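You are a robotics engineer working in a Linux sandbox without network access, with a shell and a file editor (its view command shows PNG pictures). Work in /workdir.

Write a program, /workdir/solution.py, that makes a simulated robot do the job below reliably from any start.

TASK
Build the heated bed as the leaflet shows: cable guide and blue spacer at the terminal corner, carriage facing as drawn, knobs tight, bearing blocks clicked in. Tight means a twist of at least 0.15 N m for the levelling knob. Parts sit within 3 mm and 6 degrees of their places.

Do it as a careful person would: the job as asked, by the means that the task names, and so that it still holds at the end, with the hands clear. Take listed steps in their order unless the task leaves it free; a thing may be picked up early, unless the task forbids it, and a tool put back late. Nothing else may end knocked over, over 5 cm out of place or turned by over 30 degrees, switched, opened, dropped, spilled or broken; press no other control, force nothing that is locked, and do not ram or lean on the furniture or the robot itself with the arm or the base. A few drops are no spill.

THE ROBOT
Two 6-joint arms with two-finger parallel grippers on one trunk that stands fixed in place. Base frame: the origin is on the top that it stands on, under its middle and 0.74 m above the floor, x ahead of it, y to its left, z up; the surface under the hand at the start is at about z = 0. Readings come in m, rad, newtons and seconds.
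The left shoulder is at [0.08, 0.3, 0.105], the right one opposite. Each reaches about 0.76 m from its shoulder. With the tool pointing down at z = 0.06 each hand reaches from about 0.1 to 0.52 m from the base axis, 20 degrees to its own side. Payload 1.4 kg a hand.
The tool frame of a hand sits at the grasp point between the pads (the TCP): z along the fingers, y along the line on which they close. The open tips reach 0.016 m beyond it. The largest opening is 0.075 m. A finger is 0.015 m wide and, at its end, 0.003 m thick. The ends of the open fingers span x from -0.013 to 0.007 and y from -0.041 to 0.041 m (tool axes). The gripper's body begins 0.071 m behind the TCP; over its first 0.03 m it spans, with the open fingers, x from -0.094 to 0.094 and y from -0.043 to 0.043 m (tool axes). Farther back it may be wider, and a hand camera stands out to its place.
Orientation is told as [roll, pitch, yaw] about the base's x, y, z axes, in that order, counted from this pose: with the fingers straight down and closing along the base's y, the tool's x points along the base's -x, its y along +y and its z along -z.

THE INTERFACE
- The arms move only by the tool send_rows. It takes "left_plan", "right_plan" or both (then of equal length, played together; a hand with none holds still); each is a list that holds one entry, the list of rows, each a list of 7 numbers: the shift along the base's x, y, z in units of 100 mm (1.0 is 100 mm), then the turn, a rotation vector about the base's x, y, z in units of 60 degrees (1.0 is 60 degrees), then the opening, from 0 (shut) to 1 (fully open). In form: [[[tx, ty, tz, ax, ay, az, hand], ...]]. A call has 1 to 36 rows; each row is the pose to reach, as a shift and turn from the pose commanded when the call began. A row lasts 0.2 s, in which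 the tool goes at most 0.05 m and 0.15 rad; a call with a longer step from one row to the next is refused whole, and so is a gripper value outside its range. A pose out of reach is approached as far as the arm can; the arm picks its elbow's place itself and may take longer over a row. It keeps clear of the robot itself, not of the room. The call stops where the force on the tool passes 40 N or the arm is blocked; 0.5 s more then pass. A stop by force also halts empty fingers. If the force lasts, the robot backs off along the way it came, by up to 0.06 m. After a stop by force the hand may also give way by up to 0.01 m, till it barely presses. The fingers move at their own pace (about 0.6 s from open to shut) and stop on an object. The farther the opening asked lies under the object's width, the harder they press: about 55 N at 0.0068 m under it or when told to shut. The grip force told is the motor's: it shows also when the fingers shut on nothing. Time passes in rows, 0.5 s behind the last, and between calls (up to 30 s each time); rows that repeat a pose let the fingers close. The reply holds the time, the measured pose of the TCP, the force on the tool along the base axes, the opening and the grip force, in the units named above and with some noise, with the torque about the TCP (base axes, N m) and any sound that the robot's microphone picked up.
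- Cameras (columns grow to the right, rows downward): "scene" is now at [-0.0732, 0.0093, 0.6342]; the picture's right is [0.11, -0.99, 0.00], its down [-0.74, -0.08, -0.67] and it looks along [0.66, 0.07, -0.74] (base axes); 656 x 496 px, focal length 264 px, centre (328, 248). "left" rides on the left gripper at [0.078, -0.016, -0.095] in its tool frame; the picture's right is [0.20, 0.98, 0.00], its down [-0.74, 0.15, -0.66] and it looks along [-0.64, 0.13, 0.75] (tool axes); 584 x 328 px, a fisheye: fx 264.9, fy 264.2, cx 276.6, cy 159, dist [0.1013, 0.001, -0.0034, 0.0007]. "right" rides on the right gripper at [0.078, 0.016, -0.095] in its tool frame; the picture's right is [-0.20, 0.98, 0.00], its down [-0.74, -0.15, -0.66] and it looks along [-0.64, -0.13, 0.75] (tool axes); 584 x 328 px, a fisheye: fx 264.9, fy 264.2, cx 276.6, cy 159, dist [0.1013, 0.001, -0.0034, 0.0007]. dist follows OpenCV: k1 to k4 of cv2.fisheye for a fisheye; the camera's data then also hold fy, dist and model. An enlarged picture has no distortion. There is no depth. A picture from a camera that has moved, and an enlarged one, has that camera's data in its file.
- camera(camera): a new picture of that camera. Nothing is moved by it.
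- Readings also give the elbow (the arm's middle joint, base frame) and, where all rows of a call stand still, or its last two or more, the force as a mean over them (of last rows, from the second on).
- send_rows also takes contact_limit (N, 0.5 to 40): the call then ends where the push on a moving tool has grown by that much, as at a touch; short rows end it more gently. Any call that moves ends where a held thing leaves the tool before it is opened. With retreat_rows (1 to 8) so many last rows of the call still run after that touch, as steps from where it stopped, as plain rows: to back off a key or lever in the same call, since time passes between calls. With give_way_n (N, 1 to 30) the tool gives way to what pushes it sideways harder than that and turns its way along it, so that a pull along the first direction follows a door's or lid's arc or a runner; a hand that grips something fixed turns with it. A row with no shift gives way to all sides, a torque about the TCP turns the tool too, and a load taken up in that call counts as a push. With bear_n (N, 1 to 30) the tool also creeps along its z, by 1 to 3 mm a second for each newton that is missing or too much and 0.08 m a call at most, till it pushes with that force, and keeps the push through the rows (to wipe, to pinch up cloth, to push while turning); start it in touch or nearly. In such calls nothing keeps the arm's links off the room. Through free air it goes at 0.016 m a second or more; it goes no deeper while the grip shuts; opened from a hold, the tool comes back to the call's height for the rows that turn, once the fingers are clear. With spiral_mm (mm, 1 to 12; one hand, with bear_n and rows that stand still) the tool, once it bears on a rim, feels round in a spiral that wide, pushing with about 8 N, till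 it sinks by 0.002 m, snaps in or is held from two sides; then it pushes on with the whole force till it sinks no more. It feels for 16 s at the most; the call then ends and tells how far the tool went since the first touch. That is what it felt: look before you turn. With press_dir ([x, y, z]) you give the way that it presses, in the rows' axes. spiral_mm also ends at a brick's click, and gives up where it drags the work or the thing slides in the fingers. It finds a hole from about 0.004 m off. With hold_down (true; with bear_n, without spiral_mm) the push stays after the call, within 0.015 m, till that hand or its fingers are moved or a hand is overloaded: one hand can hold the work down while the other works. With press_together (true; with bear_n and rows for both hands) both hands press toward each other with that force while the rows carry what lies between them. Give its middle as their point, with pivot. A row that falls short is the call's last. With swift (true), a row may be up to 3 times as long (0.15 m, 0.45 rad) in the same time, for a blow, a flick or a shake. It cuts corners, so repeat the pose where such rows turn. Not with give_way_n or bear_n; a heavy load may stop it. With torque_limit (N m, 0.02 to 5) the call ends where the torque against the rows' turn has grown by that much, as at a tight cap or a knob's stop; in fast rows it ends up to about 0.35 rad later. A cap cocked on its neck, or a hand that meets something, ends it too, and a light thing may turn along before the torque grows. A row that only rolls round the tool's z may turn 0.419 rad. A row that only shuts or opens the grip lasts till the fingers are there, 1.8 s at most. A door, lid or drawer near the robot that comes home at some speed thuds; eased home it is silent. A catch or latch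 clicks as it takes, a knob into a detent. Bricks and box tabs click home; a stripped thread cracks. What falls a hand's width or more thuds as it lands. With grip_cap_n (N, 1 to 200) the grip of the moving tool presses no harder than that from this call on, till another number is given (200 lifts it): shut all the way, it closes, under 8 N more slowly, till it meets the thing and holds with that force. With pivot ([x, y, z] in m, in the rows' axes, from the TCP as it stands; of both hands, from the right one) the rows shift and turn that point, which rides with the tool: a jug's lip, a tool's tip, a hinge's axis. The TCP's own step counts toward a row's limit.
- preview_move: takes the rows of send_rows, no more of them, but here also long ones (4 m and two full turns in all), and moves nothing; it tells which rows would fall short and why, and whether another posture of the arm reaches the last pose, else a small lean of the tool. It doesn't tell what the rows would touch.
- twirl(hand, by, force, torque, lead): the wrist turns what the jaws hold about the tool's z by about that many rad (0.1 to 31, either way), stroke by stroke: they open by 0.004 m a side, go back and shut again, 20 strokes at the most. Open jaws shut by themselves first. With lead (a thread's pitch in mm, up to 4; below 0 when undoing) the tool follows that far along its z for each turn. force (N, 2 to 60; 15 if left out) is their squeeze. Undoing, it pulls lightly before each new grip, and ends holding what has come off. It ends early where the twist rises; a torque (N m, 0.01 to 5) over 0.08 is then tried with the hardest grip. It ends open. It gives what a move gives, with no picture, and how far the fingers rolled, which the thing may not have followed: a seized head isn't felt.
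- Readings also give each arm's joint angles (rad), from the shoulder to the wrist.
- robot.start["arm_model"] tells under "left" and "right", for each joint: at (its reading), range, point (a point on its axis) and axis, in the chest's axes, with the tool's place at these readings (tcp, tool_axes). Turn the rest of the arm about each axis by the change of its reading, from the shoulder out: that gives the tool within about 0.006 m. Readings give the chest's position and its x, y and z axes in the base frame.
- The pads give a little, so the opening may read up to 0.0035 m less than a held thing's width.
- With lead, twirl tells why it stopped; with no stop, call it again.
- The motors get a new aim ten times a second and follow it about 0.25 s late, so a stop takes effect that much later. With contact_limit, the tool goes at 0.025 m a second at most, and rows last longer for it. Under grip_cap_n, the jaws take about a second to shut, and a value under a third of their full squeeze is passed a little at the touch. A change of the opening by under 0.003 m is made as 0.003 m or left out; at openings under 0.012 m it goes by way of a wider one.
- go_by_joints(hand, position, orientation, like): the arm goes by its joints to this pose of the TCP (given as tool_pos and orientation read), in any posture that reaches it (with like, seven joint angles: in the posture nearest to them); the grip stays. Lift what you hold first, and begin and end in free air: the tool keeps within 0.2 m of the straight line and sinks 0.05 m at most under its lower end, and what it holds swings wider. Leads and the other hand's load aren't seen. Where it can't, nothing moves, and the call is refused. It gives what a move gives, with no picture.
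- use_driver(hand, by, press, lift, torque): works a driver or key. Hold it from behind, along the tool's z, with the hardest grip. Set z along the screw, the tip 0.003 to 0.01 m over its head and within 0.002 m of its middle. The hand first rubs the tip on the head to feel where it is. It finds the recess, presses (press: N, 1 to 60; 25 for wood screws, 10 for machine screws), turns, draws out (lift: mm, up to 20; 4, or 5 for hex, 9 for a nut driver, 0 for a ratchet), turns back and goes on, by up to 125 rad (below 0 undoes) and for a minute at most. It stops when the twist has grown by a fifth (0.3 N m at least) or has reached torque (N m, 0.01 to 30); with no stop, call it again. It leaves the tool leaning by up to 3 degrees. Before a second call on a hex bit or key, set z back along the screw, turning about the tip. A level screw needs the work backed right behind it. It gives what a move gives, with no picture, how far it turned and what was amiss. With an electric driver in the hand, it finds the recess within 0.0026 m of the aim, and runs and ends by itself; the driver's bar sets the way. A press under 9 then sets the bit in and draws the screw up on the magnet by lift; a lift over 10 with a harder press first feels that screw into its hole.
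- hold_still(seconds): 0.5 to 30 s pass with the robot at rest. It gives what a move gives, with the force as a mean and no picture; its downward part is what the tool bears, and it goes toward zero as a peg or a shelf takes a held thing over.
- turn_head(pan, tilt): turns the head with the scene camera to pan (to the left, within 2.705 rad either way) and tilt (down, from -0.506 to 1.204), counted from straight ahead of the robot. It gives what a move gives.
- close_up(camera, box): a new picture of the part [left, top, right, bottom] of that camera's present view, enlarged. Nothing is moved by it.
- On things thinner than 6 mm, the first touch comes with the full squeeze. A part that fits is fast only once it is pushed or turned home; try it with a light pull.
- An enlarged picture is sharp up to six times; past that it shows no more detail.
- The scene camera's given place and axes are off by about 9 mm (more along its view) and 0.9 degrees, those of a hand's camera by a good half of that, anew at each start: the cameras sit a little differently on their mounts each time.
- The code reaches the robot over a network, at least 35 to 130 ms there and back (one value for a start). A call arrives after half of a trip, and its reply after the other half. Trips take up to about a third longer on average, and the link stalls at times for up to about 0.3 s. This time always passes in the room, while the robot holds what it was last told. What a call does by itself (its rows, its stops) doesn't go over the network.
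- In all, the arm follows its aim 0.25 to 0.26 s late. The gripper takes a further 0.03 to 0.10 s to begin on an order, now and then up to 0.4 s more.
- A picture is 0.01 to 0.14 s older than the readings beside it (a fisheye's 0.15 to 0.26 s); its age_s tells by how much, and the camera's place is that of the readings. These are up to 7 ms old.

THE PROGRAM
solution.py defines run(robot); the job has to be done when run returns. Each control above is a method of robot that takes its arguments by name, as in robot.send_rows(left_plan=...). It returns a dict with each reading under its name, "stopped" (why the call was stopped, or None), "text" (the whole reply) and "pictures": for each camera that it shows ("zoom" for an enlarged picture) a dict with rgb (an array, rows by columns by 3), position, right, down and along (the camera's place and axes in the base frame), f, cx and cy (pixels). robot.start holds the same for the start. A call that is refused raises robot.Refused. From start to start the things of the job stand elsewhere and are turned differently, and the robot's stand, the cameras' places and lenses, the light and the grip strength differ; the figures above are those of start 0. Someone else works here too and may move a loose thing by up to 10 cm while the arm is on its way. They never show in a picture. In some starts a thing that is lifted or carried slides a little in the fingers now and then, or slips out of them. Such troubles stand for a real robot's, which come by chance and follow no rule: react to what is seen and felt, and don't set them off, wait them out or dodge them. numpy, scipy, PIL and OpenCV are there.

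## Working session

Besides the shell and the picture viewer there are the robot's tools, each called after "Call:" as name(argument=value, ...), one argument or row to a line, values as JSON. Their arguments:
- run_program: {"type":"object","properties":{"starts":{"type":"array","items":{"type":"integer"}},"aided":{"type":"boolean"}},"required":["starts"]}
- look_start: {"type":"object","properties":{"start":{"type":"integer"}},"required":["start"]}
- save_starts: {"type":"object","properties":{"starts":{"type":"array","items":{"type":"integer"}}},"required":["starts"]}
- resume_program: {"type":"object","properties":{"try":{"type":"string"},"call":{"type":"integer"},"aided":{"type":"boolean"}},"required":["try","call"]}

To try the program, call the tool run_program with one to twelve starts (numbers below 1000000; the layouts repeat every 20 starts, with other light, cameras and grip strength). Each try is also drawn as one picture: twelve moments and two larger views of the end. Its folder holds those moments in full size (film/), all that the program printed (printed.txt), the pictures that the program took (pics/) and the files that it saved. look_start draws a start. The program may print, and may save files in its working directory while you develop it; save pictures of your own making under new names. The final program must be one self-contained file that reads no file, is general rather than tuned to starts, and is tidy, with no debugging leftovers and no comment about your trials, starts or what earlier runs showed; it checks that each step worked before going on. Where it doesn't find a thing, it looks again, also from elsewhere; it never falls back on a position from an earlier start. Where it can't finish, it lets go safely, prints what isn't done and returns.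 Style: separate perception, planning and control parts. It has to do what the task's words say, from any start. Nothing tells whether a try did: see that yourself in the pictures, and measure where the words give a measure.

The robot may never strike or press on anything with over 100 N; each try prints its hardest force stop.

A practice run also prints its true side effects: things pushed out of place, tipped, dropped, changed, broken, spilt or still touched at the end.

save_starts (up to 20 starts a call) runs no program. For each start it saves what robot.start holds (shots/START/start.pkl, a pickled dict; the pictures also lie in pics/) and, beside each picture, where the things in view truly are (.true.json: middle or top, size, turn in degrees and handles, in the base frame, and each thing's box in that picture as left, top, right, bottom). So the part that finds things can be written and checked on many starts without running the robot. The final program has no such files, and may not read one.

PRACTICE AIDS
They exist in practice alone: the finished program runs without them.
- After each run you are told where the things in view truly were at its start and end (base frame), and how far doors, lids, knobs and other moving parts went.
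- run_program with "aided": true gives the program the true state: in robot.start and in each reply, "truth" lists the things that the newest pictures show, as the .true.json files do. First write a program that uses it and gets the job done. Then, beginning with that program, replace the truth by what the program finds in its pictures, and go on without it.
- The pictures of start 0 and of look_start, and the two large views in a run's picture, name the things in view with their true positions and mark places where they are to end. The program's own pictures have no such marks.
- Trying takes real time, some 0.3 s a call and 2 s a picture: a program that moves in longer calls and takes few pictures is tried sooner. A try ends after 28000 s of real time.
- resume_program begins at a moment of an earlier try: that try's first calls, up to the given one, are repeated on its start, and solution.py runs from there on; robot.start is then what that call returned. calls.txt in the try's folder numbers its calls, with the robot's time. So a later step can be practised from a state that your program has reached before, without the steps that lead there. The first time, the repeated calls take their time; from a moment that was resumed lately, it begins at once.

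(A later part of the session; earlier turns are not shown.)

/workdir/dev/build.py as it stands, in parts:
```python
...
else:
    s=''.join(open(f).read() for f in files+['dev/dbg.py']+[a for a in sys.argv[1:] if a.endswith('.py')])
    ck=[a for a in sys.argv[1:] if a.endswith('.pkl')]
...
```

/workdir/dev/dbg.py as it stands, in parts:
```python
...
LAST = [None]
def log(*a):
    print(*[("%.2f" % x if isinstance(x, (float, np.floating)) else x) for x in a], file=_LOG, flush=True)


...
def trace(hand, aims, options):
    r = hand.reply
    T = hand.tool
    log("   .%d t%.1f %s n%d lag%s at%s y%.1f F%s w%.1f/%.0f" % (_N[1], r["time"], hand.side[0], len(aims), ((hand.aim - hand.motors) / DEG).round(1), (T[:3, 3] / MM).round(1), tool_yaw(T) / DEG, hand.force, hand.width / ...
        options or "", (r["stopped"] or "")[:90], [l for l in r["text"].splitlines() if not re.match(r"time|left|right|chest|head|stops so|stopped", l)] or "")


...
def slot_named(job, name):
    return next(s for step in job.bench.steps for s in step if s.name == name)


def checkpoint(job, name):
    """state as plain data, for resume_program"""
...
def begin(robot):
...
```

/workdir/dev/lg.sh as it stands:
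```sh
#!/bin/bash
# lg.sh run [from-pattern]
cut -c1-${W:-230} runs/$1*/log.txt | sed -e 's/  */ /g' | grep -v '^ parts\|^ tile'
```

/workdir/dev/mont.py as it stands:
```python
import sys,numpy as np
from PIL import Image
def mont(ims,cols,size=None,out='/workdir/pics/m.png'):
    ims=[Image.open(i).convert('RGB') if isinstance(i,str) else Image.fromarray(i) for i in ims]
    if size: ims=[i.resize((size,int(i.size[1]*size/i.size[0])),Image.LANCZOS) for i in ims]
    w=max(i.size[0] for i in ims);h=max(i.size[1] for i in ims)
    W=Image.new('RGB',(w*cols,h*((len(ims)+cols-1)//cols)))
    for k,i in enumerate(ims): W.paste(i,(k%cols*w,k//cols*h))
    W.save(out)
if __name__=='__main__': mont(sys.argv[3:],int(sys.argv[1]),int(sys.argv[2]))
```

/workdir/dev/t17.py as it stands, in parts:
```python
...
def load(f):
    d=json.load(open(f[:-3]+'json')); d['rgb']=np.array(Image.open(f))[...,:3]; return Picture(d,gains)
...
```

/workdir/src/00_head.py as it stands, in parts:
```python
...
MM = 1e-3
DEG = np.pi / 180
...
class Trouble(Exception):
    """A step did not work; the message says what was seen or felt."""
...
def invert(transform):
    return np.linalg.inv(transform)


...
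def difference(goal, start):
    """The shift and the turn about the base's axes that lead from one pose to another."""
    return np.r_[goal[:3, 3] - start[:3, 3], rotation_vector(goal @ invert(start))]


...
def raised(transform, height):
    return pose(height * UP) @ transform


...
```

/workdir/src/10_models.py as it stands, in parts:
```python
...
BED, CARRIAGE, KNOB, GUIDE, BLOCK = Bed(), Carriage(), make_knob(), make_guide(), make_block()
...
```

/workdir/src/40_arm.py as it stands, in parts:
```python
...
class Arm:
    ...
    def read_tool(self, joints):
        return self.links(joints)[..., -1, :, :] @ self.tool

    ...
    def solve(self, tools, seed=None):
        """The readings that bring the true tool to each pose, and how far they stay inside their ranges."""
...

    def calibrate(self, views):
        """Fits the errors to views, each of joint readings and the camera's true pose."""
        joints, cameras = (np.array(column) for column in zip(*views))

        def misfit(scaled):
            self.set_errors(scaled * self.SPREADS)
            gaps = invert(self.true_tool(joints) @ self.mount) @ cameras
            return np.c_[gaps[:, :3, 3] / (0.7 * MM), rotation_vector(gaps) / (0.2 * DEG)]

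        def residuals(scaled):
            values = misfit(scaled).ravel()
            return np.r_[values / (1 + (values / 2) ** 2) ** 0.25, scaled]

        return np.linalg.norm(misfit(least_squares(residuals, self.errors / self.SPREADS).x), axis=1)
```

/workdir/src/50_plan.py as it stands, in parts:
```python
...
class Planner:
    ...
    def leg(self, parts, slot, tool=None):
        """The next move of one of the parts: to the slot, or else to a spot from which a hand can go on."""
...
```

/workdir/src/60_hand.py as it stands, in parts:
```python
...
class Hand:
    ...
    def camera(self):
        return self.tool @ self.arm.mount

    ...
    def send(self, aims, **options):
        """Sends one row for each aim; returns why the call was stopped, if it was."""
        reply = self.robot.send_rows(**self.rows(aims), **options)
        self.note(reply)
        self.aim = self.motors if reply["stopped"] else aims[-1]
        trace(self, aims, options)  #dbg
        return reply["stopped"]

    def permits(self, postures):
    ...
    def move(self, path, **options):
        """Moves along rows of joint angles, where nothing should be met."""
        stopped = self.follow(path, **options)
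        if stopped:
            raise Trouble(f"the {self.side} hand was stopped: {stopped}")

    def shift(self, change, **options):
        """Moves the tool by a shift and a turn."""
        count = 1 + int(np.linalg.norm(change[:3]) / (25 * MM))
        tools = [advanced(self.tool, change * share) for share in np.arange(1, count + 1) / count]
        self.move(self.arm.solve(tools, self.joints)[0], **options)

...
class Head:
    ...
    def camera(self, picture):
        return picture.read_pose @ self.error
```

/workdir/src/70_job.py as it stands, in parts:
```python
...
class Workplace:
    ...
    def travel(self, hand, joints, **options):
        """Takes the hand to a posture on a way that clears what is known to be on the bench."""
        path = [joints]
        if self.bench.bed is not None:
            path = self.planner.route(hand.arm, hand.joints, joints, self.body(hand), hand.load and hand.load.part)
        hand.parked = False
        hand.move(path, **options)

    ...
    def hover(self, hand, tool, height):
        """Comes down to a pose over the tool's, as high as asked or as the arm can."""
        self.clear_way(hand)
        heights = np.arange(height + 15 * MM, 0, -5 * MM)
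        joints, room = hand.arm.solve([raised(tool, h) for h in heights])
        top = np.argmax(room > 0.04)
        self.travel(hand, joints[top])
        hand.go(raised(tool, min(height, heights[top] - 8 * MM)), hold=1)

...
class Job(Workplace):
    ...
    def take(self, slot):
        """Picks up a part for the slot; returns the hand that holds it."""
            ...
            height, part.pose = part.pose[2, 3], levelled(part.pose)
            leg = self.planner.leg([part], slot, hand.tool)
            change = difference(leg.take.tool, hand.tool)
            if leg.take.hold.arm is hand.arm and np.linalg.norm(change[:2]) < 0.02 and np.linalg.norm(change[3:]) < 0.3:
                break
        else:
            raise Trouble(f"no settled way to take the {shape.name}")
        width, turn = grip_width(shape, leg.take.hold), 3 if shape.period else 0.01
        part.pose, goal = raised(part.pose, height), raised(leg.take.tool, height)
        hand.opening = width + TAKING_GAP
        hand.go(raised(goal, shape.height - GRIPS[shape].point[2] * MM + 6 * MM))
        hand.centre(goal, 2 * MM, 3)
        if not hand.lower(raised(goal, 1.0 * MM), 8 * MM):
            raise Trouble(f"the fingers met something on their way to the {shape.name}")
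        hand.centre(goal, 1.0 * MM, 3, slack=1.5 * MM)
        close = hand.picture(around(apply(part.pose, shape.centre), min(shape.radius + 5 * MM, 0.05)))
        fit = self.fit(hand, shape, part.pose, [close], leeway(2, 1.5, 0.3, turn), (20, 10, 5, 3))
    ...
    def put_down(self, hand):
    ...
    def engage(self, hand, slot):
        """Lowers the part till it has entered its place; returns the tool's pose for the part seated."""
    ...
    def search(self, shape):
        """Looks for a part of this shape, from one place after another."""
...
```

```bash
cd /workdir && cat > dev/x14.py <<'EOF'


def run(robot):
    job = begin(robot)
    try:
        slot = slot_named(job, "bearing block 3")
        for _ in range(3):
            job.search(BLOCK)
            hand = job.take(slot)
            if hand.load.leg.slot:
                break
            job.put_down(hand)
        checkpoint(job, "held block")
        goal = job.engage(hand, slot)
        checkpoint(job, "entered")
        for k in range(14):
            miss = difference(goal, hand.tool)
            job.robot.camera(camera=hand.side)
            log("press", k, miss / np.repeat([MM, DEG], 3), [(x["name"][:3], x["centre"], x["yaw"], x["tilt"]) for x in (LAST[0].get("truth") or []) if x["centre"][2] > 0.02 and "leaf" not in x["name"]], [k for k in hand.reply if not re.match("left|right|chest|head", k)])
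            if hand.force[2] > 32:
                break
            hand.shift(np.r_[miss[:2], -8 * MM, miss[3:]])
    except Exception:
        log(traceback.format_exc())
        print("failed")
EOF
python3 dev/build.py dev/x14.py runs/030_start0/ck_carriage.pkl
```

```text
resume at call 362 of runs/030_start0
2005 lines
```

Call:
resume_program(
  try="030_start0",
  call=362,
  aided=true,
)

```text
start 0: the program ran to its end; ended at 402 s after 74 calls; force stops 1, the hardest at 40 N; side effects: hb block0 is still touched; picture: runs/034_start0/film.png
truly, at the start (base frame, m): heated bed middle [0.337, 0.079, 0.017], turned -98.0 degrees; cable guide middle [0.261, -0.076, 0.009], turned -102.0 degrees; short spacer middle [0.184, -0.162, 0.007], turned -26.0 degrees; tall spacer middle [0.236, -0.205, 0.009], turned 34.0 degrees; tall spacer middle [0.212, -0.121, 0.009], turned -67.0 degrees; tall spacer middle [0.301, -0.198, 0.009], turned 10.0 degrees; bed carriage middle [0.301, 0.373, 0.014], turned 91.0 degrees; levelling knob middle [0.306, -0.289, 0.007], turned -72.0 degrees; levelling knob middle [0.456, -0.113, 0.007], turned -100.0 degrees; levelling knob middle [0.389, -0.098, 0.007], turned -151.0 degrees; levelling knob middle [0.384, -0.204, 0.007], turned 29.0 degrees; bearing block middle [0.496, -0.182, 0.013], turned 165.0 degrees; bearing block middle [0.563, -0.173, 0.013], turned 79.0 degrees; bearing block middle [0.61, -0.293, 0.013], turned 43.0 degrees; leaflet middle [0.619, 0.09, 0.133], turned -90.0 degrees
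truly, at the end (base frame, m): heated bed middle [0.337, 0.079, 0.017], turned -98.0 degrees; cable guide middle [0.442, 0.15, 0.012], turned -99.0 degrees; tall spacer middle [0.41, -0.016, 0.013], turned 50.0 degrees; bed carriage middle [0.338, 0.079, 0.036], turned -98.0 degrees; levelling knob middle [0.306, -0.289, 0.007], turned -72.0 degrees; levelling knob middle [0.456, -0.113, 0.007], turned -100.0 degrees; levelling knob middle [0.389, -0.098, 0.007], turned -151.0 degrees; levelling knob middle [0.384, -0.204, 0.007], turned 29.0 degrees; bearing block middle [0.727, -0.169, 0.308], turned 89.0 degrees; bearing block middle [0.563, -0.173, 0.013], turned 79.0 degrees; bearing block middle [0.61, -0.293, 0.013], turned 43.0 degrees; leaflet middle [0.642, 0.091, 0.133], turned -87.0 degrees
failed
```

```bash
cd /workdir && W=300 bash dev/lg.sh 034 
```

```text
leg bearing block 3 right 0 22.00 [505.1 -204.9 0.0 | 0.0 0.0] [338.5 21.1 25.0 | 81.9 0.0] 0.64 -0.19
 .364 t321.5 l n18 lag[-0.1 -0.6 0.6 0.4 -0.4 -0.3] at[135.9 507. 152.2] y70.2 F[ 1.2 -0.3 -0.8] w21.6/0 Tz0.08 
 .365 t325.6 r n17 lag[-0.2 1.1 -1.1 -0.4 0.5 0.1] at[ 496.3 -200.1 82.6] y0.3 F[-9.2 -4.1 -2.9] w46.1/0 Tz0.09 
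 .366 t326.6 r n2 lag[-0.6 0.9 -0.3 -0.1 0.2 -0.6] at[ 498.9 -204.1 67. ] y-0.1 F[-4.2 -0.5 0.7] w46.1/0 Tz-0.03 
 fit bearing block ['d002'] [502.4 -208.1 -0.0 | 165.0 0.0] -> [501.8 -207.9 0.3 | 164.8 0.3] 0.98 223 [0.05 0.04 0.06]
 fit bearing block ['d003'] [502.4 -208.1 -0.0 | -165.0 0.0] -> [501.8 -207.9 0.3 | 164.8 0.3] 0.98 223 [0.05 0.04 0.06]
 fit bearing block ['d004'] [502.4 -208.1 -0.0 | -135.0 0.0] -> [504.0 -208.3 -1.9 | -129.8 0.7] 0.29 64 [0.15 0.21 0.32]
 fit bearing block ['d005'] [502.4 -208.1 -0.0 | -105.0 0.0] -> [500.4 -203.7 9.3 | -102.3 0.3] 0.33 75 [0.23 0.9 1.1 ]
 fit bearing block ['d006'] [502.4 -208.1 -0.0 | -75.0 0.0] -> [502.9 -205.7 -4.2 | -67.8 0.2] 0.23 50 [0.1 0.15 0.18]
 fit bearing block ['d007'] [502.4 -208.1 -0.0 | -45.0 0.0] -> [501.8 -207.9 0.3 | -15.2 0.3] 0.98 223 [0.05 0.04 0.06]
 .370 t331.0 r n3 lag[-0.4 0.9 -0.5 0.2 0.2 0.5] at[ 497.7 -208.4 51.2] y-15.1 F[-0.3 0.3 0.1] w46.1/0 Tz0.05 
 .371 t331.7 r n1 lag[ 0.2 1.1 0. -0.5 -0.2 0.3] at[ 498.2 -206.5 43.9] y-15.3 F[-4.9 -1.4 -0.3] w46.1/0 Tz-0.02 
 .372 t332.5 r n1 lag[ 0.1 1. 0.2 -0.6 0.3 -0.4] at[ 498.5 -207.6 36.3] y-15.3 F[5.5 1.7 2.6] w46.1/0 Tz-0.04 
 .373 t333.3 r n1 lag[ 0.1 1.1 0.1 -0.4 -0.4 -0.4] at[ 498.8 -207. 30.1] y-15.3 F[0.3 0. 1.6] w46.1/0 Tz-0.04 
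 .374 t334.1 r n1 lag[ 0.1 1. 0.1 -0.4 -0.5 -0.4] at[ 498.3 -207. 28.6] y-15.3 F[-1.1 -0.8 0.8] w46.1/0 Tz0.02 
 fit bearing block ['d008'] [501.8 -207.9 0.3 | 164.8 0.0] -> [502.6 -208.2 -0.2 | 164.4 0.9] 0.99 274 [0.05 0.04 0.05]
 .377 t336.1 r n1 lag[ 0.1 0.6 0.2 -0.4 -0.5 -0.4] at[ 498.3 -206.9 25.9] y-15.3 F[-0.7 -0.6 1.8] w31.1/33 Tz-0.05 {'grip_cap_n': 40} 
 .378 t336.9 r n1 lag[ 0.2 -1.2 -1. 0.4 -0.3 -0.2] at[ 496.1 -207.3 38.2] y-15.1 F[-5.8 -1.1 -3.1] w31.1/33 Tz-0.02 
 .379 t337.6 r n1 lag[ 0.1 -0.9 -0.7 -0.3 0.1 0.2] at[ 500.3 -207. 45.7] y-15.4 F[ 7. 1.8 -0.4] w31.1/33 Tz0.04 
CHECKPOINT held block calls 379 time 337.60 real 182
 .380 t339.9 r n12 lag[ 17.4 4.8 -10.5 18.9 -0.5 58.1] at[427.8 -56.8 76.1] y-57.9 F[5.8 3.8 1.9] w31.1/33 Tz0.04 
 .381 t342.9 r n11 lag[ 17.9 12.2 -24.1 25.3 -7.1 59.8] at[380. -39.7 60.7] y-76.2 F[7.1 5. 1.9] w31.1/33 Tz0.12 
 fit bearing block ['d009'] [382.8 -43.7 34.1 | 103.5 2.0] -> [383.2 -44.5 34.4 | 102.7 2.8] 0.90 75 [0.14 0.12 0.17]
 in tool [2.3 -0.1 26.4 | 0.4 166.1] -> [1.5 0.1 26.4 | 1.1 167.6]
 fit heated bed ['d010'] [343.5 56.7 0.0 | -98.1 0.0] -> [343.8 54.8 -0.7 | -97.9 0.3] 0.96 281 [0.23 0.14 0.23]
 fit heated bed ['d011', 'd012'] [343.8 54.8 -0.7 | -97.9 0.3] -> [343.7 55.1 -0.6 | -97.9 0.3] 0.97 647 [0.08 0.08 0.14]
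 .385 t344.5 r n5 lag[ 21.5 15.2 -28.7 29. -10.4 74. ] at[379.8 -44. 58.7] y-74.9 F[ 3.5 2.1 -0.2] w31.1/33 Tz0.26 
 fit bearing block ['d013'] [383.9 -49.6 32.9 | 103.7 6.0] -> [383.9 -50.1 32.8 | 103.0 7.2] 0.96 75 [0.14 0.12 0.19]
 in tool [1.5 0.1 26.4 | 1.1 167.6] -> [1.0 0.0 26.5 | 1.7 169.0]
 fit heated bed ['d014'] [343.7 55.1 0.0 | -97.9 0.0] -> [343.5 55.4 -0.3 | -98.1 0.3] 0.98 310 [0.19 0.14 0.2 ]
 fit heated bed ['d015', 'd016'] [343.5 55.4 -0.3 | -98.1 0.3] -> [343.6 55.5 -0.5 | -98.1 0.4] 0.97 654 [0.08 0.08 0.13]
 .389 t346.2 r n5 lag[ 25.5 18.8 -34.1 33.4 -13.8 88. ] at[385.4 -48.7 89.3] y-74.7 F[6.8 4.7 1.9] w31.1/33 Tz0.28 
 .390 t347.6 r n5 lag[ 29.8 21.4 -36.4 35.7 -17.1 102. ] at[418.6 -52.9 131. ] y-80.2 F[-1.5 -2.4 -2.7] w31.1/33 Tz0.19 
 .391 t349.2 r n8 lag[ 34.9 25.2 -34.6 40.8 -20.1 115.7] at[474. -59.5 146.8] y-87.2 F[6.1 3.4 3.5] w31.1/33 Tz0.18 
 .392 t351.2 r n11 lag[ 42.3 18.1 -18.7 44.6 -20.9 129. ] at[563.2 -81.8 139.3] y-97.1 F[-1.2 -2.3 -2.2] w31.1/33 Tz0.12 
 .393 t352.2 r n17 lag[ 44.5 5.8 3.6 38.1 -17.4 142.5] at[597.5 -79.8 145.1] y-100.2 F[0.3 1.1 0.6] w31.1/33 Tz0.07 
 .394 t353.0 r n16 lag[ 58.4 2.8 6.1 39.4 -15.1 155.9] at[605.1 -75.6 127.7] y-100.6 F[-1.2 0.6 -0.8] w31.1/33 Tz0.05 
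 centred False [-279.34 92.43 -79.87]
 .395 t353.8 r n16 lag[ 72.1 12.3 -26.4 66.5 -14.1 169.2] at[618. -70.4 146.7] y-102.2 F[-0.2 -0.7 -0.7] w31.1/33 Tz0.05 
 .396 t354.6 r n16 lag[ 85.8 17.5 -40.8 100.5 -12.8 182.5] at[619.9 -65.6 177.1] y-103.5 F[-2.9 0.1 4.8] w31.1/33 Tz-0.03 
 .397 t355.4 r n14 lag[ 99.3 0.7 -22.1 116.4 -11.8 195.7] at[613.9 -65.3 152.8] y-102.0 F[0.3 1. 2.8] w31.1/33 Tz0.06 
 .398 t356.2 r n15 lag[113. 15.3 -43.7 147.8 -11.5 209. ] at[614.7 -63.9 162.9] y-102.4 F[-8. -2. 1.] w31.1/33 Tz-0.01 
 .399 t357.0 r n15 lag[126.7 -1. -15.8 160.8 -11.5 222.3] at[614.3 -64. 156. ] y-102.1 F[-0.8 0.2 3.7] w31.1/33 Tz-0.01 
 .400 t357.9 r n15 lag[140.3 14.2 -34.5 194. -10.7 235.6] at[612.6 -62.5 154.6] y-102.0 F[-1.1 -0.4 3.2] w31.1/33 Tz-0.01 
 .401 t358.8 r n15 lag[154. -0.3 -7.5 205.9 -10.7 248.9] at[610.6 -63.1 150. ] y-101.6 F[-4.7 -1.4 1.6] w31.1/33 Tz0.07 
 .402 t359.6 r n17 lag[167.7 20.9 -38.9 225.5 -10.7 262.2] at[610.7 -63.1 150.1] y-101.6 F[-2.6 0.1 2.6] w31.1/33 Tz0.04 
 .403 t360.4 r n17 lag[181.3 24.1 -52.5 255.4 -10.7 275.5] at[610.1 -63.3 149.6] y-101.6 F[-2.5 0.7 2.2] w31.1/33 Tz0.04 
 .404 t361.2 r n16 lag[195. 20.8 -49.1 277.6 -10.7 288.9] at[609.6 -63.2 164.9] y-102.1 F[-7.6 -2.4 3.9] w31.1/33 Tz-0.01 
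 .405 t362.0 r n18 lag[208.6 5.1 -27.4 289.6 -10.6 302. ] at[604.9 -65.3 149.5] y-101.3 F[-5.1 -1. 2.4] w31.1/33 Tz-0.02 
 .406 t363.1 r n17 lag[222.3 18.8 -54.4 321.1 -10.7 315.5] at[605.2 -65.4 137.2] y-101.0 F[1.1 0.7 2.1] w31.1/33 Tz0.01 
 .407 t364.1 r n16 lag[235.9 18.1 -57.9 344.5 -11. 328.8] at[605. -65.5 137.2] y-101.0 F[-4.9 -1.6 -0.7] w31.1/33 Tz0.11 
 .408 t364.9 r n16 lag[249.6 21.8 -64.1 371.1 -12.3 342.2] at[602.1 -70.5 140.7] y-101.1 F[-3.3 -1.8 -2.3] w31.1/33 Tz0.11 
 .409 t366.1 r n16 lag[ 263.3 46.6 -103.3 404.6 -17.1 355.9] at[ 546.7 -107. 161.3] y-99.9 F[-6.9 -3.8 -4.7] w31.1/33 Tz0.14 
 .410 t367.5 r n16 lag[ 278.8 60.3 -120.3 415.1 -25.5 369.7] at[ 491.7 -170.4 191.1] y-99.4 F[-4.1 -1.5 -6.1] w31.1/32 Tz-0.02 
 .411 t368.3 r n16 lag[ 293.6 63.5 -131.7 442.9 -25.4 383.2] at[ 489.8 -173.6 192.5] y-99.6 F[ 1.9 0.6 -1.9] w31.1/33 Tz-0.05 
 .412 t369.1 r n18 lag[ 309.4 63.7 -131.3 442.6 -26.1 398. ] at[ 491.3 -185. 195.3] y-99.4 F[-3.1 -1. -5.2] w31.1/33 Tz-0.01 
 .413 t369.9 r n22 lag[ 325.5 63.1 -127.7 442.2 -27.1 413.5] at[ 498.3 -193.3 210.9] y-99.4 F[-1.1 0.4 -1.2] w31.1/32 Tz-0.03 
 .414 t370.7 r n20 lag[ 342.7 62.5 -128. 443.3 -29.1 430.5] at[ 507.8 -209.3 225.8] y-98.8 F[-2.1 0.2 -3.1] w31.1/33 Tz-0.05 
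 .415 t371.5 r n20 lag[360.3 40.9 -84.1 425.5 -29.7 447.9] at[ 517.7 -218.6 236.4] y-98.5 F[-0.6 -0.2 -0.1] w31.1/33 Tz-0.02 
 .416 t376.3 r n21 lag[ 365.3 51.4 -102.7 436.4 -28.9 453.5] at[ 467.3 -131.6 236.8] y-80.9 F[-0.9 -2.2 -0.9] w31.1/33 Tz0.02 
 .417 t380.2 r n17 lag[367.4 45.2 -88.8 428.6 -27.9 455. ] at[436. -57.5 254.8] y-70.7 F[-5.4 -5.1 -7.4] w31.1/33 Tz0.03 
 .418 t383.2 r n12 lag[ 367.8 51.6 -102.7 432.5 -36.9 461.7] at[427.5 -82.8 247.1] y-83.7 F[-3.3 -3.9 -4. ] w31.1/33 Tz0.21 
 .419 t386.0 r n15 lag[ 373.8 57.5 -106.4 447. -47.4 475.7] at[ 418.8 -151.5 250.5] y-88.7 F[-1.9 -2.6 -2.9] w31.1/33 Tz0.21 
 .420 t387.4 r n12 lag[ 385.6 72.3 -131.9 482.2 -57. 493.7] at[ 469. -225.4 303.4] y-98.7 F[ 0.7 0. -0.7] w31.1/33 Tz-0.02 
 .421 t388.6 r n18 lag[387. 33.4 -66.1 467.3 -62.6 504. ] at[ 544.6 -220.7 342.1] y-113.0 F[-0.3 0.6 1. ] w31.1/33 Tz0.02 
 .422 t390.1 r n21 lag[ 392.4 65.5 -160.2 550.7 -50.6 502.8] at[ 618. -242.5 321.6] y-146.9 F[-5.7 0.3 -2.4] w31.1/33 Tz0.01 
 .423 t390.9 r n36 lag[ 389.5 61.9 -156.3 545.9 -49.3 501.2] at[ 632.2 -240.5 308.2] y-145.8 F[-1.4 0.6 -0.8] w31.1/33 Tz-0.03 
 .424 t392.1 r n2 lag[ 392.7 63. -149.6 537.4 -52.7 504.3] at[ 617.2 -242. 310.6] y-136.4 F[5.3 1.5 1.9] w31.1/33 Tz-0.04 
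 .425 t392.9 r n30 lag[ 392.2 46.2 -115. 523.7 -53.8 503.2] at[ 629.4 -235.2 318.7] y-140.2 F[ 0.6 -0.9 1.8] w31.1/33 Tz0.05 
 .426 t393.7 r n30 lag[ 392.1 44.8 -116.2 528.4 -52.6 503.1] at[ 640.3 -232.5 322.5] y-144.3 F[0.8 1. 2.1] w31.1/33 Tz-0.01 
 .427 t394.5 r n33 lag[ 392.1 41.3 -112.9 529.2 -51.6 503.2] at[ 648.9 -229.4 318.3] y-145.8 F[-1.5 -0.9 -0.7] w31.1/33 Tz-0.07 
 .428 t395.3 r n32 lag[ 392.3 38.6 -109.5 530.7 -51.6 503.1] at[ 657.7 -227.3 317.6] y-148.9 F[-3.6 -0.5 0.4] w31.1/33 Tz-0.05 
 .429 t396.1 r n36 lag[ 393.1 34.3 -106.1 529.8 -53.6 503. ] at[ 667. -223.8 313.2] y-151.2 F[-4.6 0.2 -1. ] w31.1/32 Tz-0.07 
 .430 t396.9 r n36 lag[ 411.8 54.2 -147.7 557.5 -53.7 503.1] at[ 676.7 -220.3 311.3] y-154.6 F[5.2 1.6 2.8] w31.1/33 Tz0.00 
 .431 t397.7 r n31 lag[ 411.5 47.9 -136.9 617. -54.2 503.1] at[ 692.5 -215.8 310.4] y-154.9 F[ 1.2 -0.1 0.6] w31.1/33 Tz0.00 
 .432 t398.5 r n32 lag[ 411.3 49.1 -139.5 679.9 -54.1 503. ] at[ 693.5 -213.1 311.8] y-155.1 F[-5.5 -1.8 -1.7] w31.1/33 Tz0.04 
 .433 t399.3 r n29 lag[ 410.7 46.8 -135.4 741. -55.8 503. ] at[ 701.1 -210.4 318.3] y-157.7 F[-7.4 -1.5 -2.8] w31.1/33 Tz0.04 
 .434 t400.2 r n36 lag[ 408.8 41.2 -127.6 797.9 -57.4 501.8] at[ 718.3 -213. 330.3] y-163.6 F[6.5 0.6 2.7] w31.1/33 Tz0.07 
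 .435 t401.0 r n1 lag[ 410.4 44.8 -137.1 801.6 -57.7 505. ] at[ 708.5 -208.4 290. ] y-150.4 F[10.2 2.9 1.5] w31.1/33 Tz-0.09 
 .436 t402.0 r n36 lag[0. 0. 0. 0. 0. 0.] at[ 715.1 -197.8 293.8] y-143.8 F[5.1 1.5 2.8] w31.4/35 Tz0.04 stopped in row 3 (right hand): the force on the tool passed its limit at 40 N (the reading 
Traceback (most recent call last):
 File "solution.py", line 1991, in run
 goal = job.engage(hand, slot)
 File "solution.py", line 1749, in engage
 if hand.lower(raised(aim, slot.entry - 3.2 * MM), 2 * MM):
 ~~~~~~~~~~^^^^^^^^^^^^^^^^^^^^^^^^^^^^^^^^^^^^^^^^^^^^
 File "solution.py", line 1396, in lower
 self.shift(np.r_[aside, max(-step, min(miss[2], -1.5 * MM)), miss[3:]])
 ~~~~~~~~~~^^^^^^^^^^^^^^^^^^^^^^^^^^^^^^^^^^^^^^^^^^^^^^^^^^^^^^^^^^^^^
 File "solution.py", line 1363, in shift
 self.move(self.arm.solve(tools, self.joints)[0], **options)
 ~~~~~~~~~^^^^^^^^^^^^^^^^^^^^^^^^^^^^^^^^^^^^^^^^^^^^^^^^^^
 File "solution.py", line 1357, in move
 raise Trouble(f"the {self.side} hand was stopped: {stopped}")
<run_path>.Trouble: the right hand was stopped: stopped in row 3 (right hand): the force on the tool passed its limit at 40 N (the readings are from after the stop); the commanded pose is now the measured one
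```

```bash
cd /workdir && cat > dev/x15.py <<'EOF'


def run(robot):
    job = begin(robot)
    hand = job.hands[0]
    slot = slot_named(job, "bearing block 3")
    twin = invert(job.bench.bed) @ hand.load.leg.leave.place
    tool = job.bench.bed @ twin @ invert(hand.load.in_tool)
    joints, room = hand.arm.solve([raised(tool, 0.04)])
    log(joints / DEG, room)
    job.travel(hand, joints[0])
    log(hand.reply["text"])
    log({k: v for k, v in hand.reply.items() if not re.match("left|right|chest|head|text|pict|truth", k)})
    r = job.robot.go_by_joints(hand="right", position=list(map(float, np.array(hand.reply["right_tool_pos"]) + [0, 0, 0.01])), orientation=hand.reply["right_orientation"])
    log(r["text"])
EOF
python3 dev/build.py dev/x15.py runs/034_start0/ck_held_block.pkl
```

```text
resume at call 379 of runs/034_start0
1995 lines
```

Call:
resume_program(
  try="034_start0",
  call=379,
)

```text
start 0: the program crashed; ended at 341 s after 3 calls; force stops 0; side effects: hb block0 is still touched; picture: runs/035_start0/film.png
truly, at the start (base frame, m): heated bed middle [0.337, 0.079, 0.017], turned -98.0 degrees; cable guide middle [0.261, -0.076, 0.009], turned -102.0 degrees; short spacer middle [0.184, -0.162, 0.007], turned -26.0 degrees; tall spacer middle [0.236, -0.205, 0.009], turned 34.0 degrees; tall spacer middle [0.212, -0.121, 0.009], turned -67.0 degrees; tall spacer middle [0.301, -0.198, 0.009], turned 10.0 degrees; bed carriage middle [0.301, 0.373, 0.014], turned 91.0 degrees; levelling knob middle [0.306, -0.289, 0.007], turned -72.0 degrees; levelling knob middle [0.456, -0.113, 0.007], turned -100.0 degrees; levelling knob middle [0.389, -0.098, 0.007], turned -151.0 degrees; levelling knob middle [0.384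, -0.204, 0.007], turned 29.0 degrees; bearing block middle [0.496, -0.182, 0.013], turned 165.0 degrees; bearing block middle [0.563, -0.173, 0.013], turned 79.0 degrees; bearing block middle [0.61, -0.293, 0.013], turned 43.0 degrees; leaflet middle [0.619, 0.09, 0.133], turned -90.0 degrees
truly, at the end (base frame, m): heated bed middle [0.337, 0.079, 0.017], turned -98.0 degrees; cable guide middle [0.442, 0.15, 0.012], turned -99.0 degrees; short spacer middle [0.433, 0.152, 0.015], turned -41.0 degrees; tall spacer middle [0.241, 0.006, 0.013], turned 81.0 degrees; tall spacer middle [0.265, 0.175, 0.013], turned -108.0 degrees; tall spacer middle [0.41, -0.016, 0.013], turned 50.0 degrees; bed carriage middle [0.338, 0.079, 0.036], turned -98.0 degrees; levelling knob middle [0.306, -0.289, 0.007], turned -72.0 degrees; levelling knob middle [0.456, -0.113, 0.007], turned -100.0 degrees; levelling knob middle [0.389, -0.098, 0.007], turned -151.0 degrees; levelling knob middle [0.384, -0.204, 0.007], turned 29.0 degrees; bearing block middle [0.441, -0.066, 0.074], turned 132.0 degrees; bearing block middle [0.563, -0.173, 0.013], turned 79.0 degrees; bearing block middle [0.61, -0.293, 0.013], turned 43.0 degrees; leaflet middle [0.619, 0.09, 0.133], turned -90.0 degrees
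Traceback (most recent call last):
  File "solution.py", line 1991, in run
    r = job.robot.go_by_joints(hand="right", position=list(map(float, np.array(hand.reply["right_tool_pos"]) + [0, 0, 0.01])), orientation=hand.reply["right_orientation"])
  File "solution.py", line 1892, in g
    r = f(**kw)
Refused: it found no way there; nothing moved
```

```bash
cd /workdir && W=600 bash dev/lg.sh 035 | grep -v '^left\|^chest\|^head'
```

```text
[[ 49.34 50.92 36.47 108. 96. 145.06]] [-0.47]
 .381 t340.9 r n12 lag[ 21.8 5.6 -11.3 21.2 -0.6 72.6] at[445.6 -89.3 86.7] y-47.8 F[-7.3 -4.5 -3.2] w31.1/33 Tz0.00 
time: 340.9
right_tool_pos: [0.4408, -0.0713, 0.0906]
right_orientation: [-0.039, -0.098, -0.785]
right_contact_force: [-7.3, -4.5, -3.2]
right_ft_torque: [0.06, -0.07, 0.0]
right_gripper_width: 0.0311
right_finger_force: 32.8
right_joint angles: [0.485, 0.806, 0.0, 0.819, 1.525, 1.676, 1.272]
right_elbow: [0.246, -0.202, 0.2879]
right hand out of reach, approached as far as the arm can: row 6 (row 6: joint 4 at its end (1 is at the shoulder); short by 0.019 m and 0.087 rad)
right joints allow a turn about the tool's z of: [0.698, 0.0]
{'stopped': None, 'time': 340.9}
```

```bash
cd /workdir && python3 - <<'EOF'
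s=open('src/40_arm.py').read()
s=s.replace('''    def calibrate(self, views):''','''    def postures(self, tools, seed=None):
        """The readings for poses that have to be in reach."""
        joints, room = self.solve(tools, seed)
        if room.min() < 0:
            raise Trouble("a pose is out of the arm's reach")
        return joints

    def calibrate(self, views):''')
open('src/40_arm.py','w').write(s)
s=open('src/60_hand.py').read()
s=s.replace('''        self.aim = self.motors if reply["stopped"] else aims[-1]
        trace(self, aims, options)  #dbg
        return reply["stopped"]
''','''        behind = difference(self.arm.read_tool(aims[-1]), self.arm.read_tool(self.motors))
        short = "out of reach" in reply["text"] or np.linalg.norm(behind * np.repeat([1, 0.2], 3)) > 0.12
        stopped = reply["stopped"] or ("the arm fell short" if short else None)
        self.aim = self.motors if stopped else aims[-1]
        trace(self, aims, options)  #dbg
        return stopped
''')
s=s.replace("self.move(self.arm.solve(tools, self.joints)[0], **options)","self.move(self.arm.postures(tools, self.joints), **options)")
open('src/60_hand.py','w').write(s)
s=open('src/70_job.py').read()
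s=s.replace("part.pose, goal = raised(part.pose, height), raised(leg.take.tool, height)","part.pose, goal = raised(leg.take.place, height), raised(leg.take.tool, height)")
s=s.replace('''        top = np.argmax(room > 0.04)
        self.travel(hand, joints[top])
''','''        if room.max() <= 0.02:
            raise Trouble("a pose is out of the arm's reach")
        top = np.argmax(room > min(0.04, room.max() - 0.01))
        self.travel(hand, joints[top])
''')
open('src/70_job.py','w').write(s)
s=open('dev/dbg.py').read()
s=s.replace('''if not re.match(r"time|left|right|chest|head|stops so|stopped", l)]''','''if not re.match(r"time|left_|right_|chest|head|stops so|stopped|\\w+ joints allow", l)]''')
open('dev/dbg.py','w').write(s)
EOF
python3 dev/build.py dev/x14.py runs/030_start0/ck_carriage.pkl
```

```text
resume at call 362 of runs/030_start0
2017 lines
```

Call:
resume_program(
  try="030_start0",
  call=362,
  aided=true,
)

```text
start 0: the program ran to its end; ended at 367 s after 68 calls; force stops 0; side effects: hb block0 is still touched; picture: runs/036_start0/film.png
truly, at the start (base frame, m): heated bed middle [0.337, 0.079, 0.017], turned -98.0 degrees; cable guide middle [0.261, -0.076, 0.009], turned -102.0 degrees; short spacer middle [0.184, -0.162, 0.007], turned -26.0 degrees; tall spacer middle [0.236, -0.205, 0.009], turned 34.0 degrees; tall spacer middle [0.212, -0.121, 0.009], turned -67.0 degrees; tall spacer middle [0.301, -0.198, 0.009], turned 10.0 degrees; bed carriage middle [0.301, 0.373, 0.014], turned 91.0 degrees; levelling knob middle [0.306, -0.289, 0.007], turned -72.0 degrees; levelling knob middle [0.456, -0.113, 0.007], turned -100.0 degrees; levelling knob middle [0.389, -0.098, 0.007], turned -151.0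 degrees; levelling knob middle [0.384, -0.204, 0.007], turned 29.0 degrees; bearing block middle [0.496, -0.182, 0.013], turned 165.0 degrees; bearing block middle [0.563, -0.173, 0.013], turned 79.0 degrees; bearing block middle [0.61, -0.293, 0.013], turned 43.0 degrees; leaflet middle [0.619, 0.09, 0.133], turned -90.0 degrees
truly, at the end (base frame, m): heated bed middle [0.337, 0.079, 0.017], turned -98.0 degrees; cable guide middle [0.442, 0.151, 0.012], turned -99.0 degrees; short spacer middle [0.433, 0.152, 0.015], turned -41.0 degrees; tall spacer middle [0.241, 0.006, 0.013], turned 82.0 degrees; tall spacer middle [0.265, 0.175, 0.013], turned -108.0 degrees; tall spacer middle [0.41, -0.016, 0.013], turned 50.0 degrees; bed carriage middle [0.338, 0.079, 0.036], turned -98.0 degrees; levelling knob middle [0.456, -0.113, 0.007], turned -100.0 degrees; levelling knob middle [0.389, -0.098, 0.007], turned -151.0 degrees; levelling knob middle [0.384, -0.204, 0.007], turned 29.0 degrees; bearing block middle [0.333, 0.044, 0.04], turned -98.0 degrees; bearing block middle [0.563, -0.173, 0.013], turned 79.0 degrees; bearing block middle [0.61, -0.293, 0.013], turned 43.0 degrees; leaflet middle [0.619, 0.09, 0.133], turned -90.0 degrees
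```

```bash
cd /workdir && W=300 bash dev/lg.sh 036 | sed -n '/held block/,$p' | head -70
```

```text
CHECKPOINT held block calls 380 time 339.30 real 27
 .381 t342.9 r n14 lag[ 0.1 -1. -0.1 0. -0.5 -0.6] at[335.9 14.2 81.9] y81.8 F[-2. -2. -2.8] w31.1/33 Tz-0.03 
 .382 t343.9 r n2 lag[ 0.1 -0.8 0.4 -0.6 0.3 -0.2] at[339.8 17.7 73.1] y82.1 F[3.5 3.9 0.9] w31.1/33 Tz-0.02 
 fit bearing block ['d009'] [340.4 21.7 44.1 | 82.1 0.5] -> [340.3 22.8 44.5 | 81.1 3.7] 1.00 185 [0.04 0.05 0.07]
 in tool [2.6 -0.1 28.8 | -180.0 166.1] -> [1.4 0.1 28.6 | -179.0 169.6]
 fit heated bed ['d010'] [343.5 56.7 0.0 | -98.1 0.0] -> [343.6 56.6 0.2 | -98.2 0.1] 0.99 402 [0.04 0.05 0.08]
 fit heated bed ['d011', 'd012'] [343.6 56.6 0.2 | -98.2 0.1] -> [343.6 56.6 0.2 | -98.2 0.1] 0.97 550 [0.03 0.03 0.05]
 .386 t345.3 r n2 lag[ 0.2 1.4 -1.2 0.7 0.4 -0.2] at[339.5 16.1 66.3] y82.9 F[2.4 1.7 1.5] w31.1/33 Tz-0.04 
 fit bearing block ['d013'] [339.2 19.4 37.2 | 81.9 0.3] -> [339.1 19.4 37.3 | 82.0 0.7] 0.98 201 [0.04 0.05 0.07]
 in tool [1.4 0.1 28.6 | -179.0 169.6] -> [1.5 0.2 28.4 | -179.1 170.1]
 fit heated bed ['d014'] [343.6 56.6 0.0 | -98.2 0.0] -> [343.7 57.1 -0.3 | -98.1 0.1] 0.99 400 [0.04 0.06 0.08]
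 fit heated bed ['d015', 'd016'] [343.7 57.1 -0.3 | -98.1 0.1] -> [343.7 57.1 -0.3 | -98.1 0.1] 0.96 534 [0.03 0.04 0.06]
 .390 t346.5 r n1 lag[ 0.2 1.1 -1.2 0.7 0.3 0.1] at[339.3 17.2 60.4] y82.7 F[-7.2 -8.8 -3.6] w31.1/33 Tz-0.01 
 .391 t347.2 r n1 lag[ 0.2 0.9 -0.8 -0.3 -0.4 0.1] at[340.5 19.4 60.4] y82.7 F[-3.2 -3.4 -1.7] w31.1/33 Tz0.05 
 .392 t348.0 r n1 lag[ 0.2 -0.5 0.1 0.6 0.4 -0.3] at[340.1 18.7 60.5] y82.9 F[-0.2 -1.3 -2.2] w31.1/33 Tz0.00 
 .393 t348.8 r n1 lag[ 0.2 -0.4 -0.3 0.9 -0.4 0.3] at[338.8 17.4 59.5] y82.9 F[-0.5 -1.6 -0.2] w31.1/33 Tz-0.05 
 .394 t349.5 r n1 lag[ 0.2 0.9 -1.3 1.1 -0.5 0.4] at[338.9 18.1 59.5] y82.9 F[-0.8 -2.8 -0.7] w31.1/33 Tz0.01 
 .395 t350.3 r n1 lag[ 0.2 -0.6 -0.5 0.2 -0.6 0.5] at[338.7 17.9 62.9] y82.9 F[-2.1 -2.7 -1.8] w31.1/33 Tz0.02 
 centred False [ 0.05 0.06 -10.05]
 .396 t351.1 r n1 lag[ 0.2 -0.5 0.4 -0.5 -0.5 0.2] at[339.8 19.7 62.9] y82.6 F[2.4 1.6 1.2] w31.1/33 Tz-0.01 
 .397 t351.9 r n1 lag[ 0.1 -0.5 0.7 0.3 -0.6 -0.5] at[338.5 19.4 62.1] y82.8 F[3.6 4.4 1.3] w31.1/33 Tz-0.05 
 .398 t352.6 r n1 lag[-0.4 -0.7 0.9 -0.8 -0.5 -0.3] at[338.3 18.9 60.7] y83.0 F[-0.5 1.9 -0.5] w31.1/33 Tz0.00 
 .399 t353.4 r n1 lag[-0.4 -0.7 0.9 -0.7 -0.6 0.2] at[339. 18.4 59. ] y82.9 F[6. 8.4 2.4] w31.1/32 Tz0.00 
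 .400 t354.1 r n1 lag[-0.4 -0.8 0.9 -0.7 -0.6 0.3] at[338.9 18.2 57.5] y82.9 F[3.1 4.2 0.9] w31.1/33 Tz0.02 
 .401 t354.9 r n1 lag[-0.4 -0.6 0.8 -0.6 -0.6 0.2] at[338.8 18.2 57.1] y82.8 F[2.8 5.1 1.7] w31.1/33 Tz-0.01 
 .402 t355.7 r n1 lag[-0.3 1.1 0.5 -0.3 -0.3 -0.4] at[338.8 18.2 56.1] y82.7 F[-0.7 0.7 4.9] w31.1/34 Tz-0.09 
CHECKPOINT entered calls 402 time 355.70 real 52
press 0 [-0.08 -0.25 -3.2 -0.3 -0.01 0.07] [('bed', [0.338, 0.079, 0.036], -98.0, 0), ('bea', [0.333, 0.044, 0.041], -98.0, 4)] ['stopped', 'text', 'time', 'truth', 'pictures']
 .404 t356.5 r n1 lag[ 0.1 1.3 1.5 -2. 0.6 -0.5] at[338.9 18.5 56.1] y82.7 F[4.5 5. 9. ] w31.1/34 Tz0.03 
press 1 [-0.13 -0.53 -3.24 -0.33 0.06 0.04] [('bed', [0.338, 0.079, 0.036], -98.0, 0), ('bea', [0.333, 0.044, 0.04], -98.0, 4)] ['stopped', 'text', 'time', 'truth', 'pictures']
 .406 t357.3 r n1 lag[ 0.1 1.6 2.1 -2.6 0.8 -0.5] at[338.7 18.3 55.6] y82.8 F[ 4.2 5.8 11.5] w31.1/34 Tz-0.02 
press 2 [ 0.07 -0.39 -2.73 -0.4 0.12 0.03] [('bed', [0.338, 0.079, 0.036], -98.0, 0), ('bea', [0.333, 0.044, 0.04], -98.0, 4)] ['stopped', 'text', 'time', 'truth', 'pictures']
 .408 t358.1 r n1 lag[ 0.1 2. 2.4 -2.9 0.7 -0.5] at[338.9 18.4 55.5] y82.8 F[ 4.1 4.5 12.8] w31.1/33 Tz0.00 
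press 3 [-0.14 -0.46 -2.59 -0.47 0.35 0.01] [('bed', [0.338, 0.079, 0.036], -98.0, 0), ('bea', [0.333, 0.044, 0.04], -98.0, 4)] ['stopped', 'text', 'time', 'truth', 'pictures']
 .410 t359.0 r n1 lag[ 0.1 2.6 2.6 -3.2 0.8 -0.5] at[338.7 18.4 55.2] y82.8 F[ 4.3 4.1 13.6] w31.1/33 Tz0.03 
press 4 [-0.01 -0.46 -2.32 -0.55 0.42 -0.01] [('bed', [0.338, 0.079, 0.036], -98.0, 0), ('bea', [0.333, 0.044, 0.04], -98.0, 4)] ['stopped', 'text', 'time', 'truth', 'pictures']
 .412 t359.8 r n1 lag[ 0.1 3.3 2.6 -3.2 0.8 -0.5] at[338.7 18.4 55.2] y82.8 F[ 0.9 0.1 12.6] w31.1/33 Tz-0.01 
press 5 [ 0.01 -0.44 -2.33 -0.67 0.52 -0.01] [('bed', [0.338, 0.079, 0.036], -98.0, 0), ('bea', [0.333, 0.044, 0.04], -98.0, 4)] ['stopped', 'text', 'time', 'truth', 'pictures']
 .414 t360.6 r n1 lag[ 0.1 4.1 2.2 -3. 0.8 -0.6] at[338.4 18.5 54.7] y82.8 F[-3.4 -3.6 13. ] w31.1/33 Tz0.03 
press 6 [ 0.33 -0.52 -1.81 -0.77 0.61 -0.05] [('bed', [0.338, 0.079, 0.036], -98.0, 0), ('bea', [0.333, 0.044, 0.04], -98.0, 4)] ['stopped', 'text', 'time', 'truth', 'pictures']
 .416 t361.4 r n1 lag[-0.4 3.4 1.6 -5. 0.8 -0.7] at[339.6 19.9 55. ] y82.8 F[-7.5 -7.5 9.6] w31.1/33 Tz0.02 
press 7 [-0.92 -1.95 -2.12 -0.23 0.17 -0.04] [('bed', [0.338, 0.079, 0.036], -98.0, 0), ('bea', [0.333, 0.044, 0.04], -98.0, 5)] ['stopped', 'text', 'time', 'truth', 'pictures']
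 .418 t362.3 r n1 lag[-0.3 0.8 0.8 -4.2 0.9 -0.7] at[339.7 18.7 56.1] y82.7 F[0.8 1.9 6.1] w31.1/33 Tz-0.06 
press 8 [-0.93 -0.8 -3.17 -0.94 0.77 0.04] [('bed', [0.338, 0.079, 0.036], -98.0, 0), ('bea', [0.333, 0.044, 0.04], -98.0, 4)] ['stopped', 'text', 'time', 'truth', 'pictures']
 .420 t363.1 r n1 lag[ 0. 1.9 -0.2 -0.1 0.7 -0.4] at[339.7 18.7 56.8] y82.9 F[2.6 1.9 3.4] w31.1/34 Tz-0.07 
press 9 [-0.93 -0.8 -3.91 -0.62 0.69 -0.06] [('bed', [0.338, 0.079, 0.036], -98.0, 0), ('bea', [0.333, 0.044, 0.041], -98.0, 4)] ['stopped', 'text', 'time', 'truth', 'pictures']
 .422 t363.9 r n1 lag[ 0. 2.2 0.5 -1. -0.5 0.2] at[339.4 18.9 56. ] y82.9 F[-2.8 -3.8 4.6] w31.1/33 Tz0.05 
press 10 [-0.65 -1. -3.06 -0.51 0.59 -0.1 ] [('bed', [0.338, 0.079, 0.036], -98.0, 0), ('bea', [0.333, 0.044, 0.04], -98.0, 4)] ['stopped', 'text', 'time', 'truth', 'pictures']
 .424 t364.8 r n1 lag[-0.4 2.6 0.9 -1.3 -0.6 0.2] at[339. 18.5 55.4] y82.9 F[-1.7 -1.6 8.1] w31.1/32 Tz0.03 
press 11 [-0.31 -0.59 -2.53 -0.42 0.51 -0.1 ] [('bed', [0.338, 0.079, 0.036], -98.0, 0), ('bea', [0.333, 0.044, 0.04], -98.0, 4)] ['stopped', 'text', 'time', 'truth', 'pictures']
 .426 t365.6 r n1 lag[-0.4 3.1 1.2 -1.7 -0.7 0.3] at[338.8 18.2 55.3] y82.9 F[ 2.1 3. 10.6] w31.1/33 Tz0.02 
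press 12 [-0.03 -0.26 -2.44 -0.39 0.49 -0.09] [('bed', [0.338, 0.079, 0.036], -98.0, 0), ('bea', [0.333, 0.044, 0.04], -98.0, 4)] ['stopped', 'text', 'time', 'truth', 'pictures']
 .428 t366.4 r n1 lag[-0.4 3.4 1.7 -2.2 -0.6 0.2] at[338.5 18.6 54.9] y82.7 F[ 0.9 0.3 12.7] w31.1/33 Tz0.04 
press 13 [ 0.23 -0.64 -2.04 -0.47 0.33 0.05] [('bed', [0.338, 0.079, 0.036], -98.0, 0), ('bea', [0.333, 0.044, 0.04], -98.0, 4)] ['stopped', 'text', 'time', 'truth', 'pictures']
 .430 t367.2 r n1 lag[-0.4 4. 2. -2.5 0.5 -0.7] at[338.6 18.7 55. ] y82.7 F[ 0.2 2.1 16. ] w31.1/32 Tz-0.02 
```

```bash
cd /workdir && python3 dev/mont.py 3 520 runs/036*/d008* runs/036*/d009* runs/036*/d013*
```

```text
(no output)
```

View /workdir/pics/m.png

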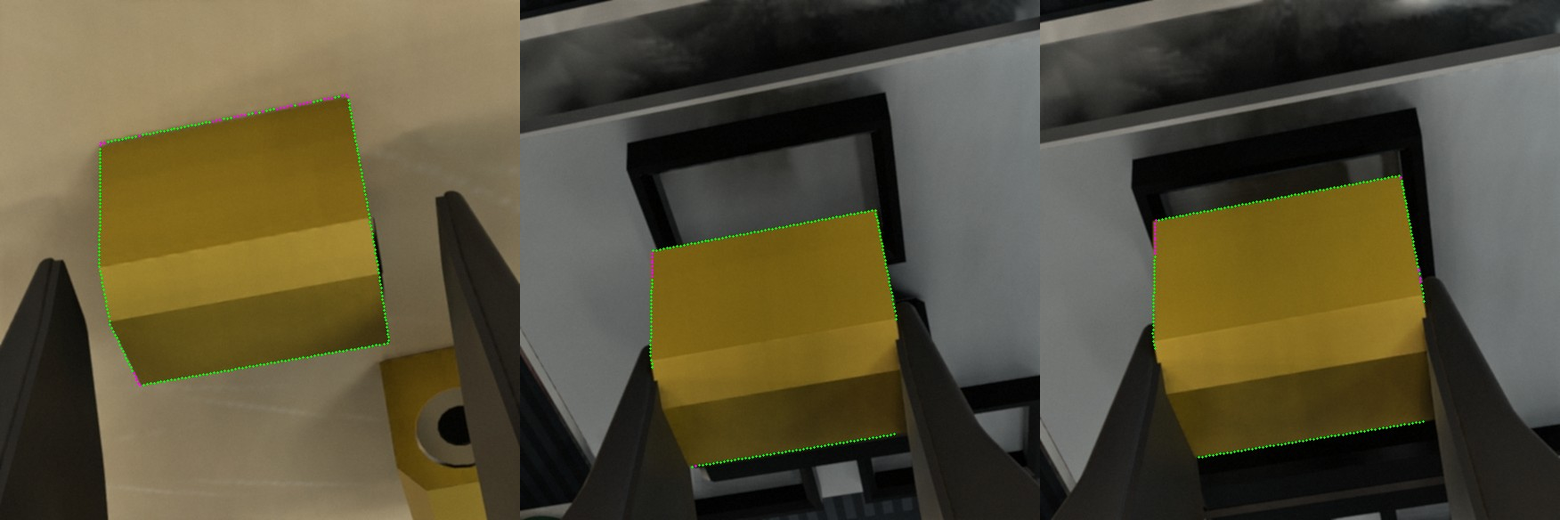

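```bash
cd /workdir && ls runs/036*/pics | head -12; cat runs/036*/pics/$(ls runs/036*/pics | grep json | sed -n 3p) | head -c 700; df -h /workdir | tail -1; du -sh runs
```

```text
401_zoom.json
401_zoom.png
407_zoom.json
407_zoom.png
408_zoom.json
408_zoom.png
409_zoom.json
409_zoom.png
417_zoom.json
417_zoom.png
418_zoom.json
418_zoom.png
{"position": [0.392, -0.1732, 0.1334], "right": [0.1501, 0.9874, 0.049], "down": [0.5107, -0.1199, 0.8514], "along": [0.8466, -0.1027, -0.5222], "f": 280.4, "cx": 285.2, "cy": 337.2, "age_s": 0.248}/dev/vda        252G  2.2G   79G   3% /
783M	runs
```

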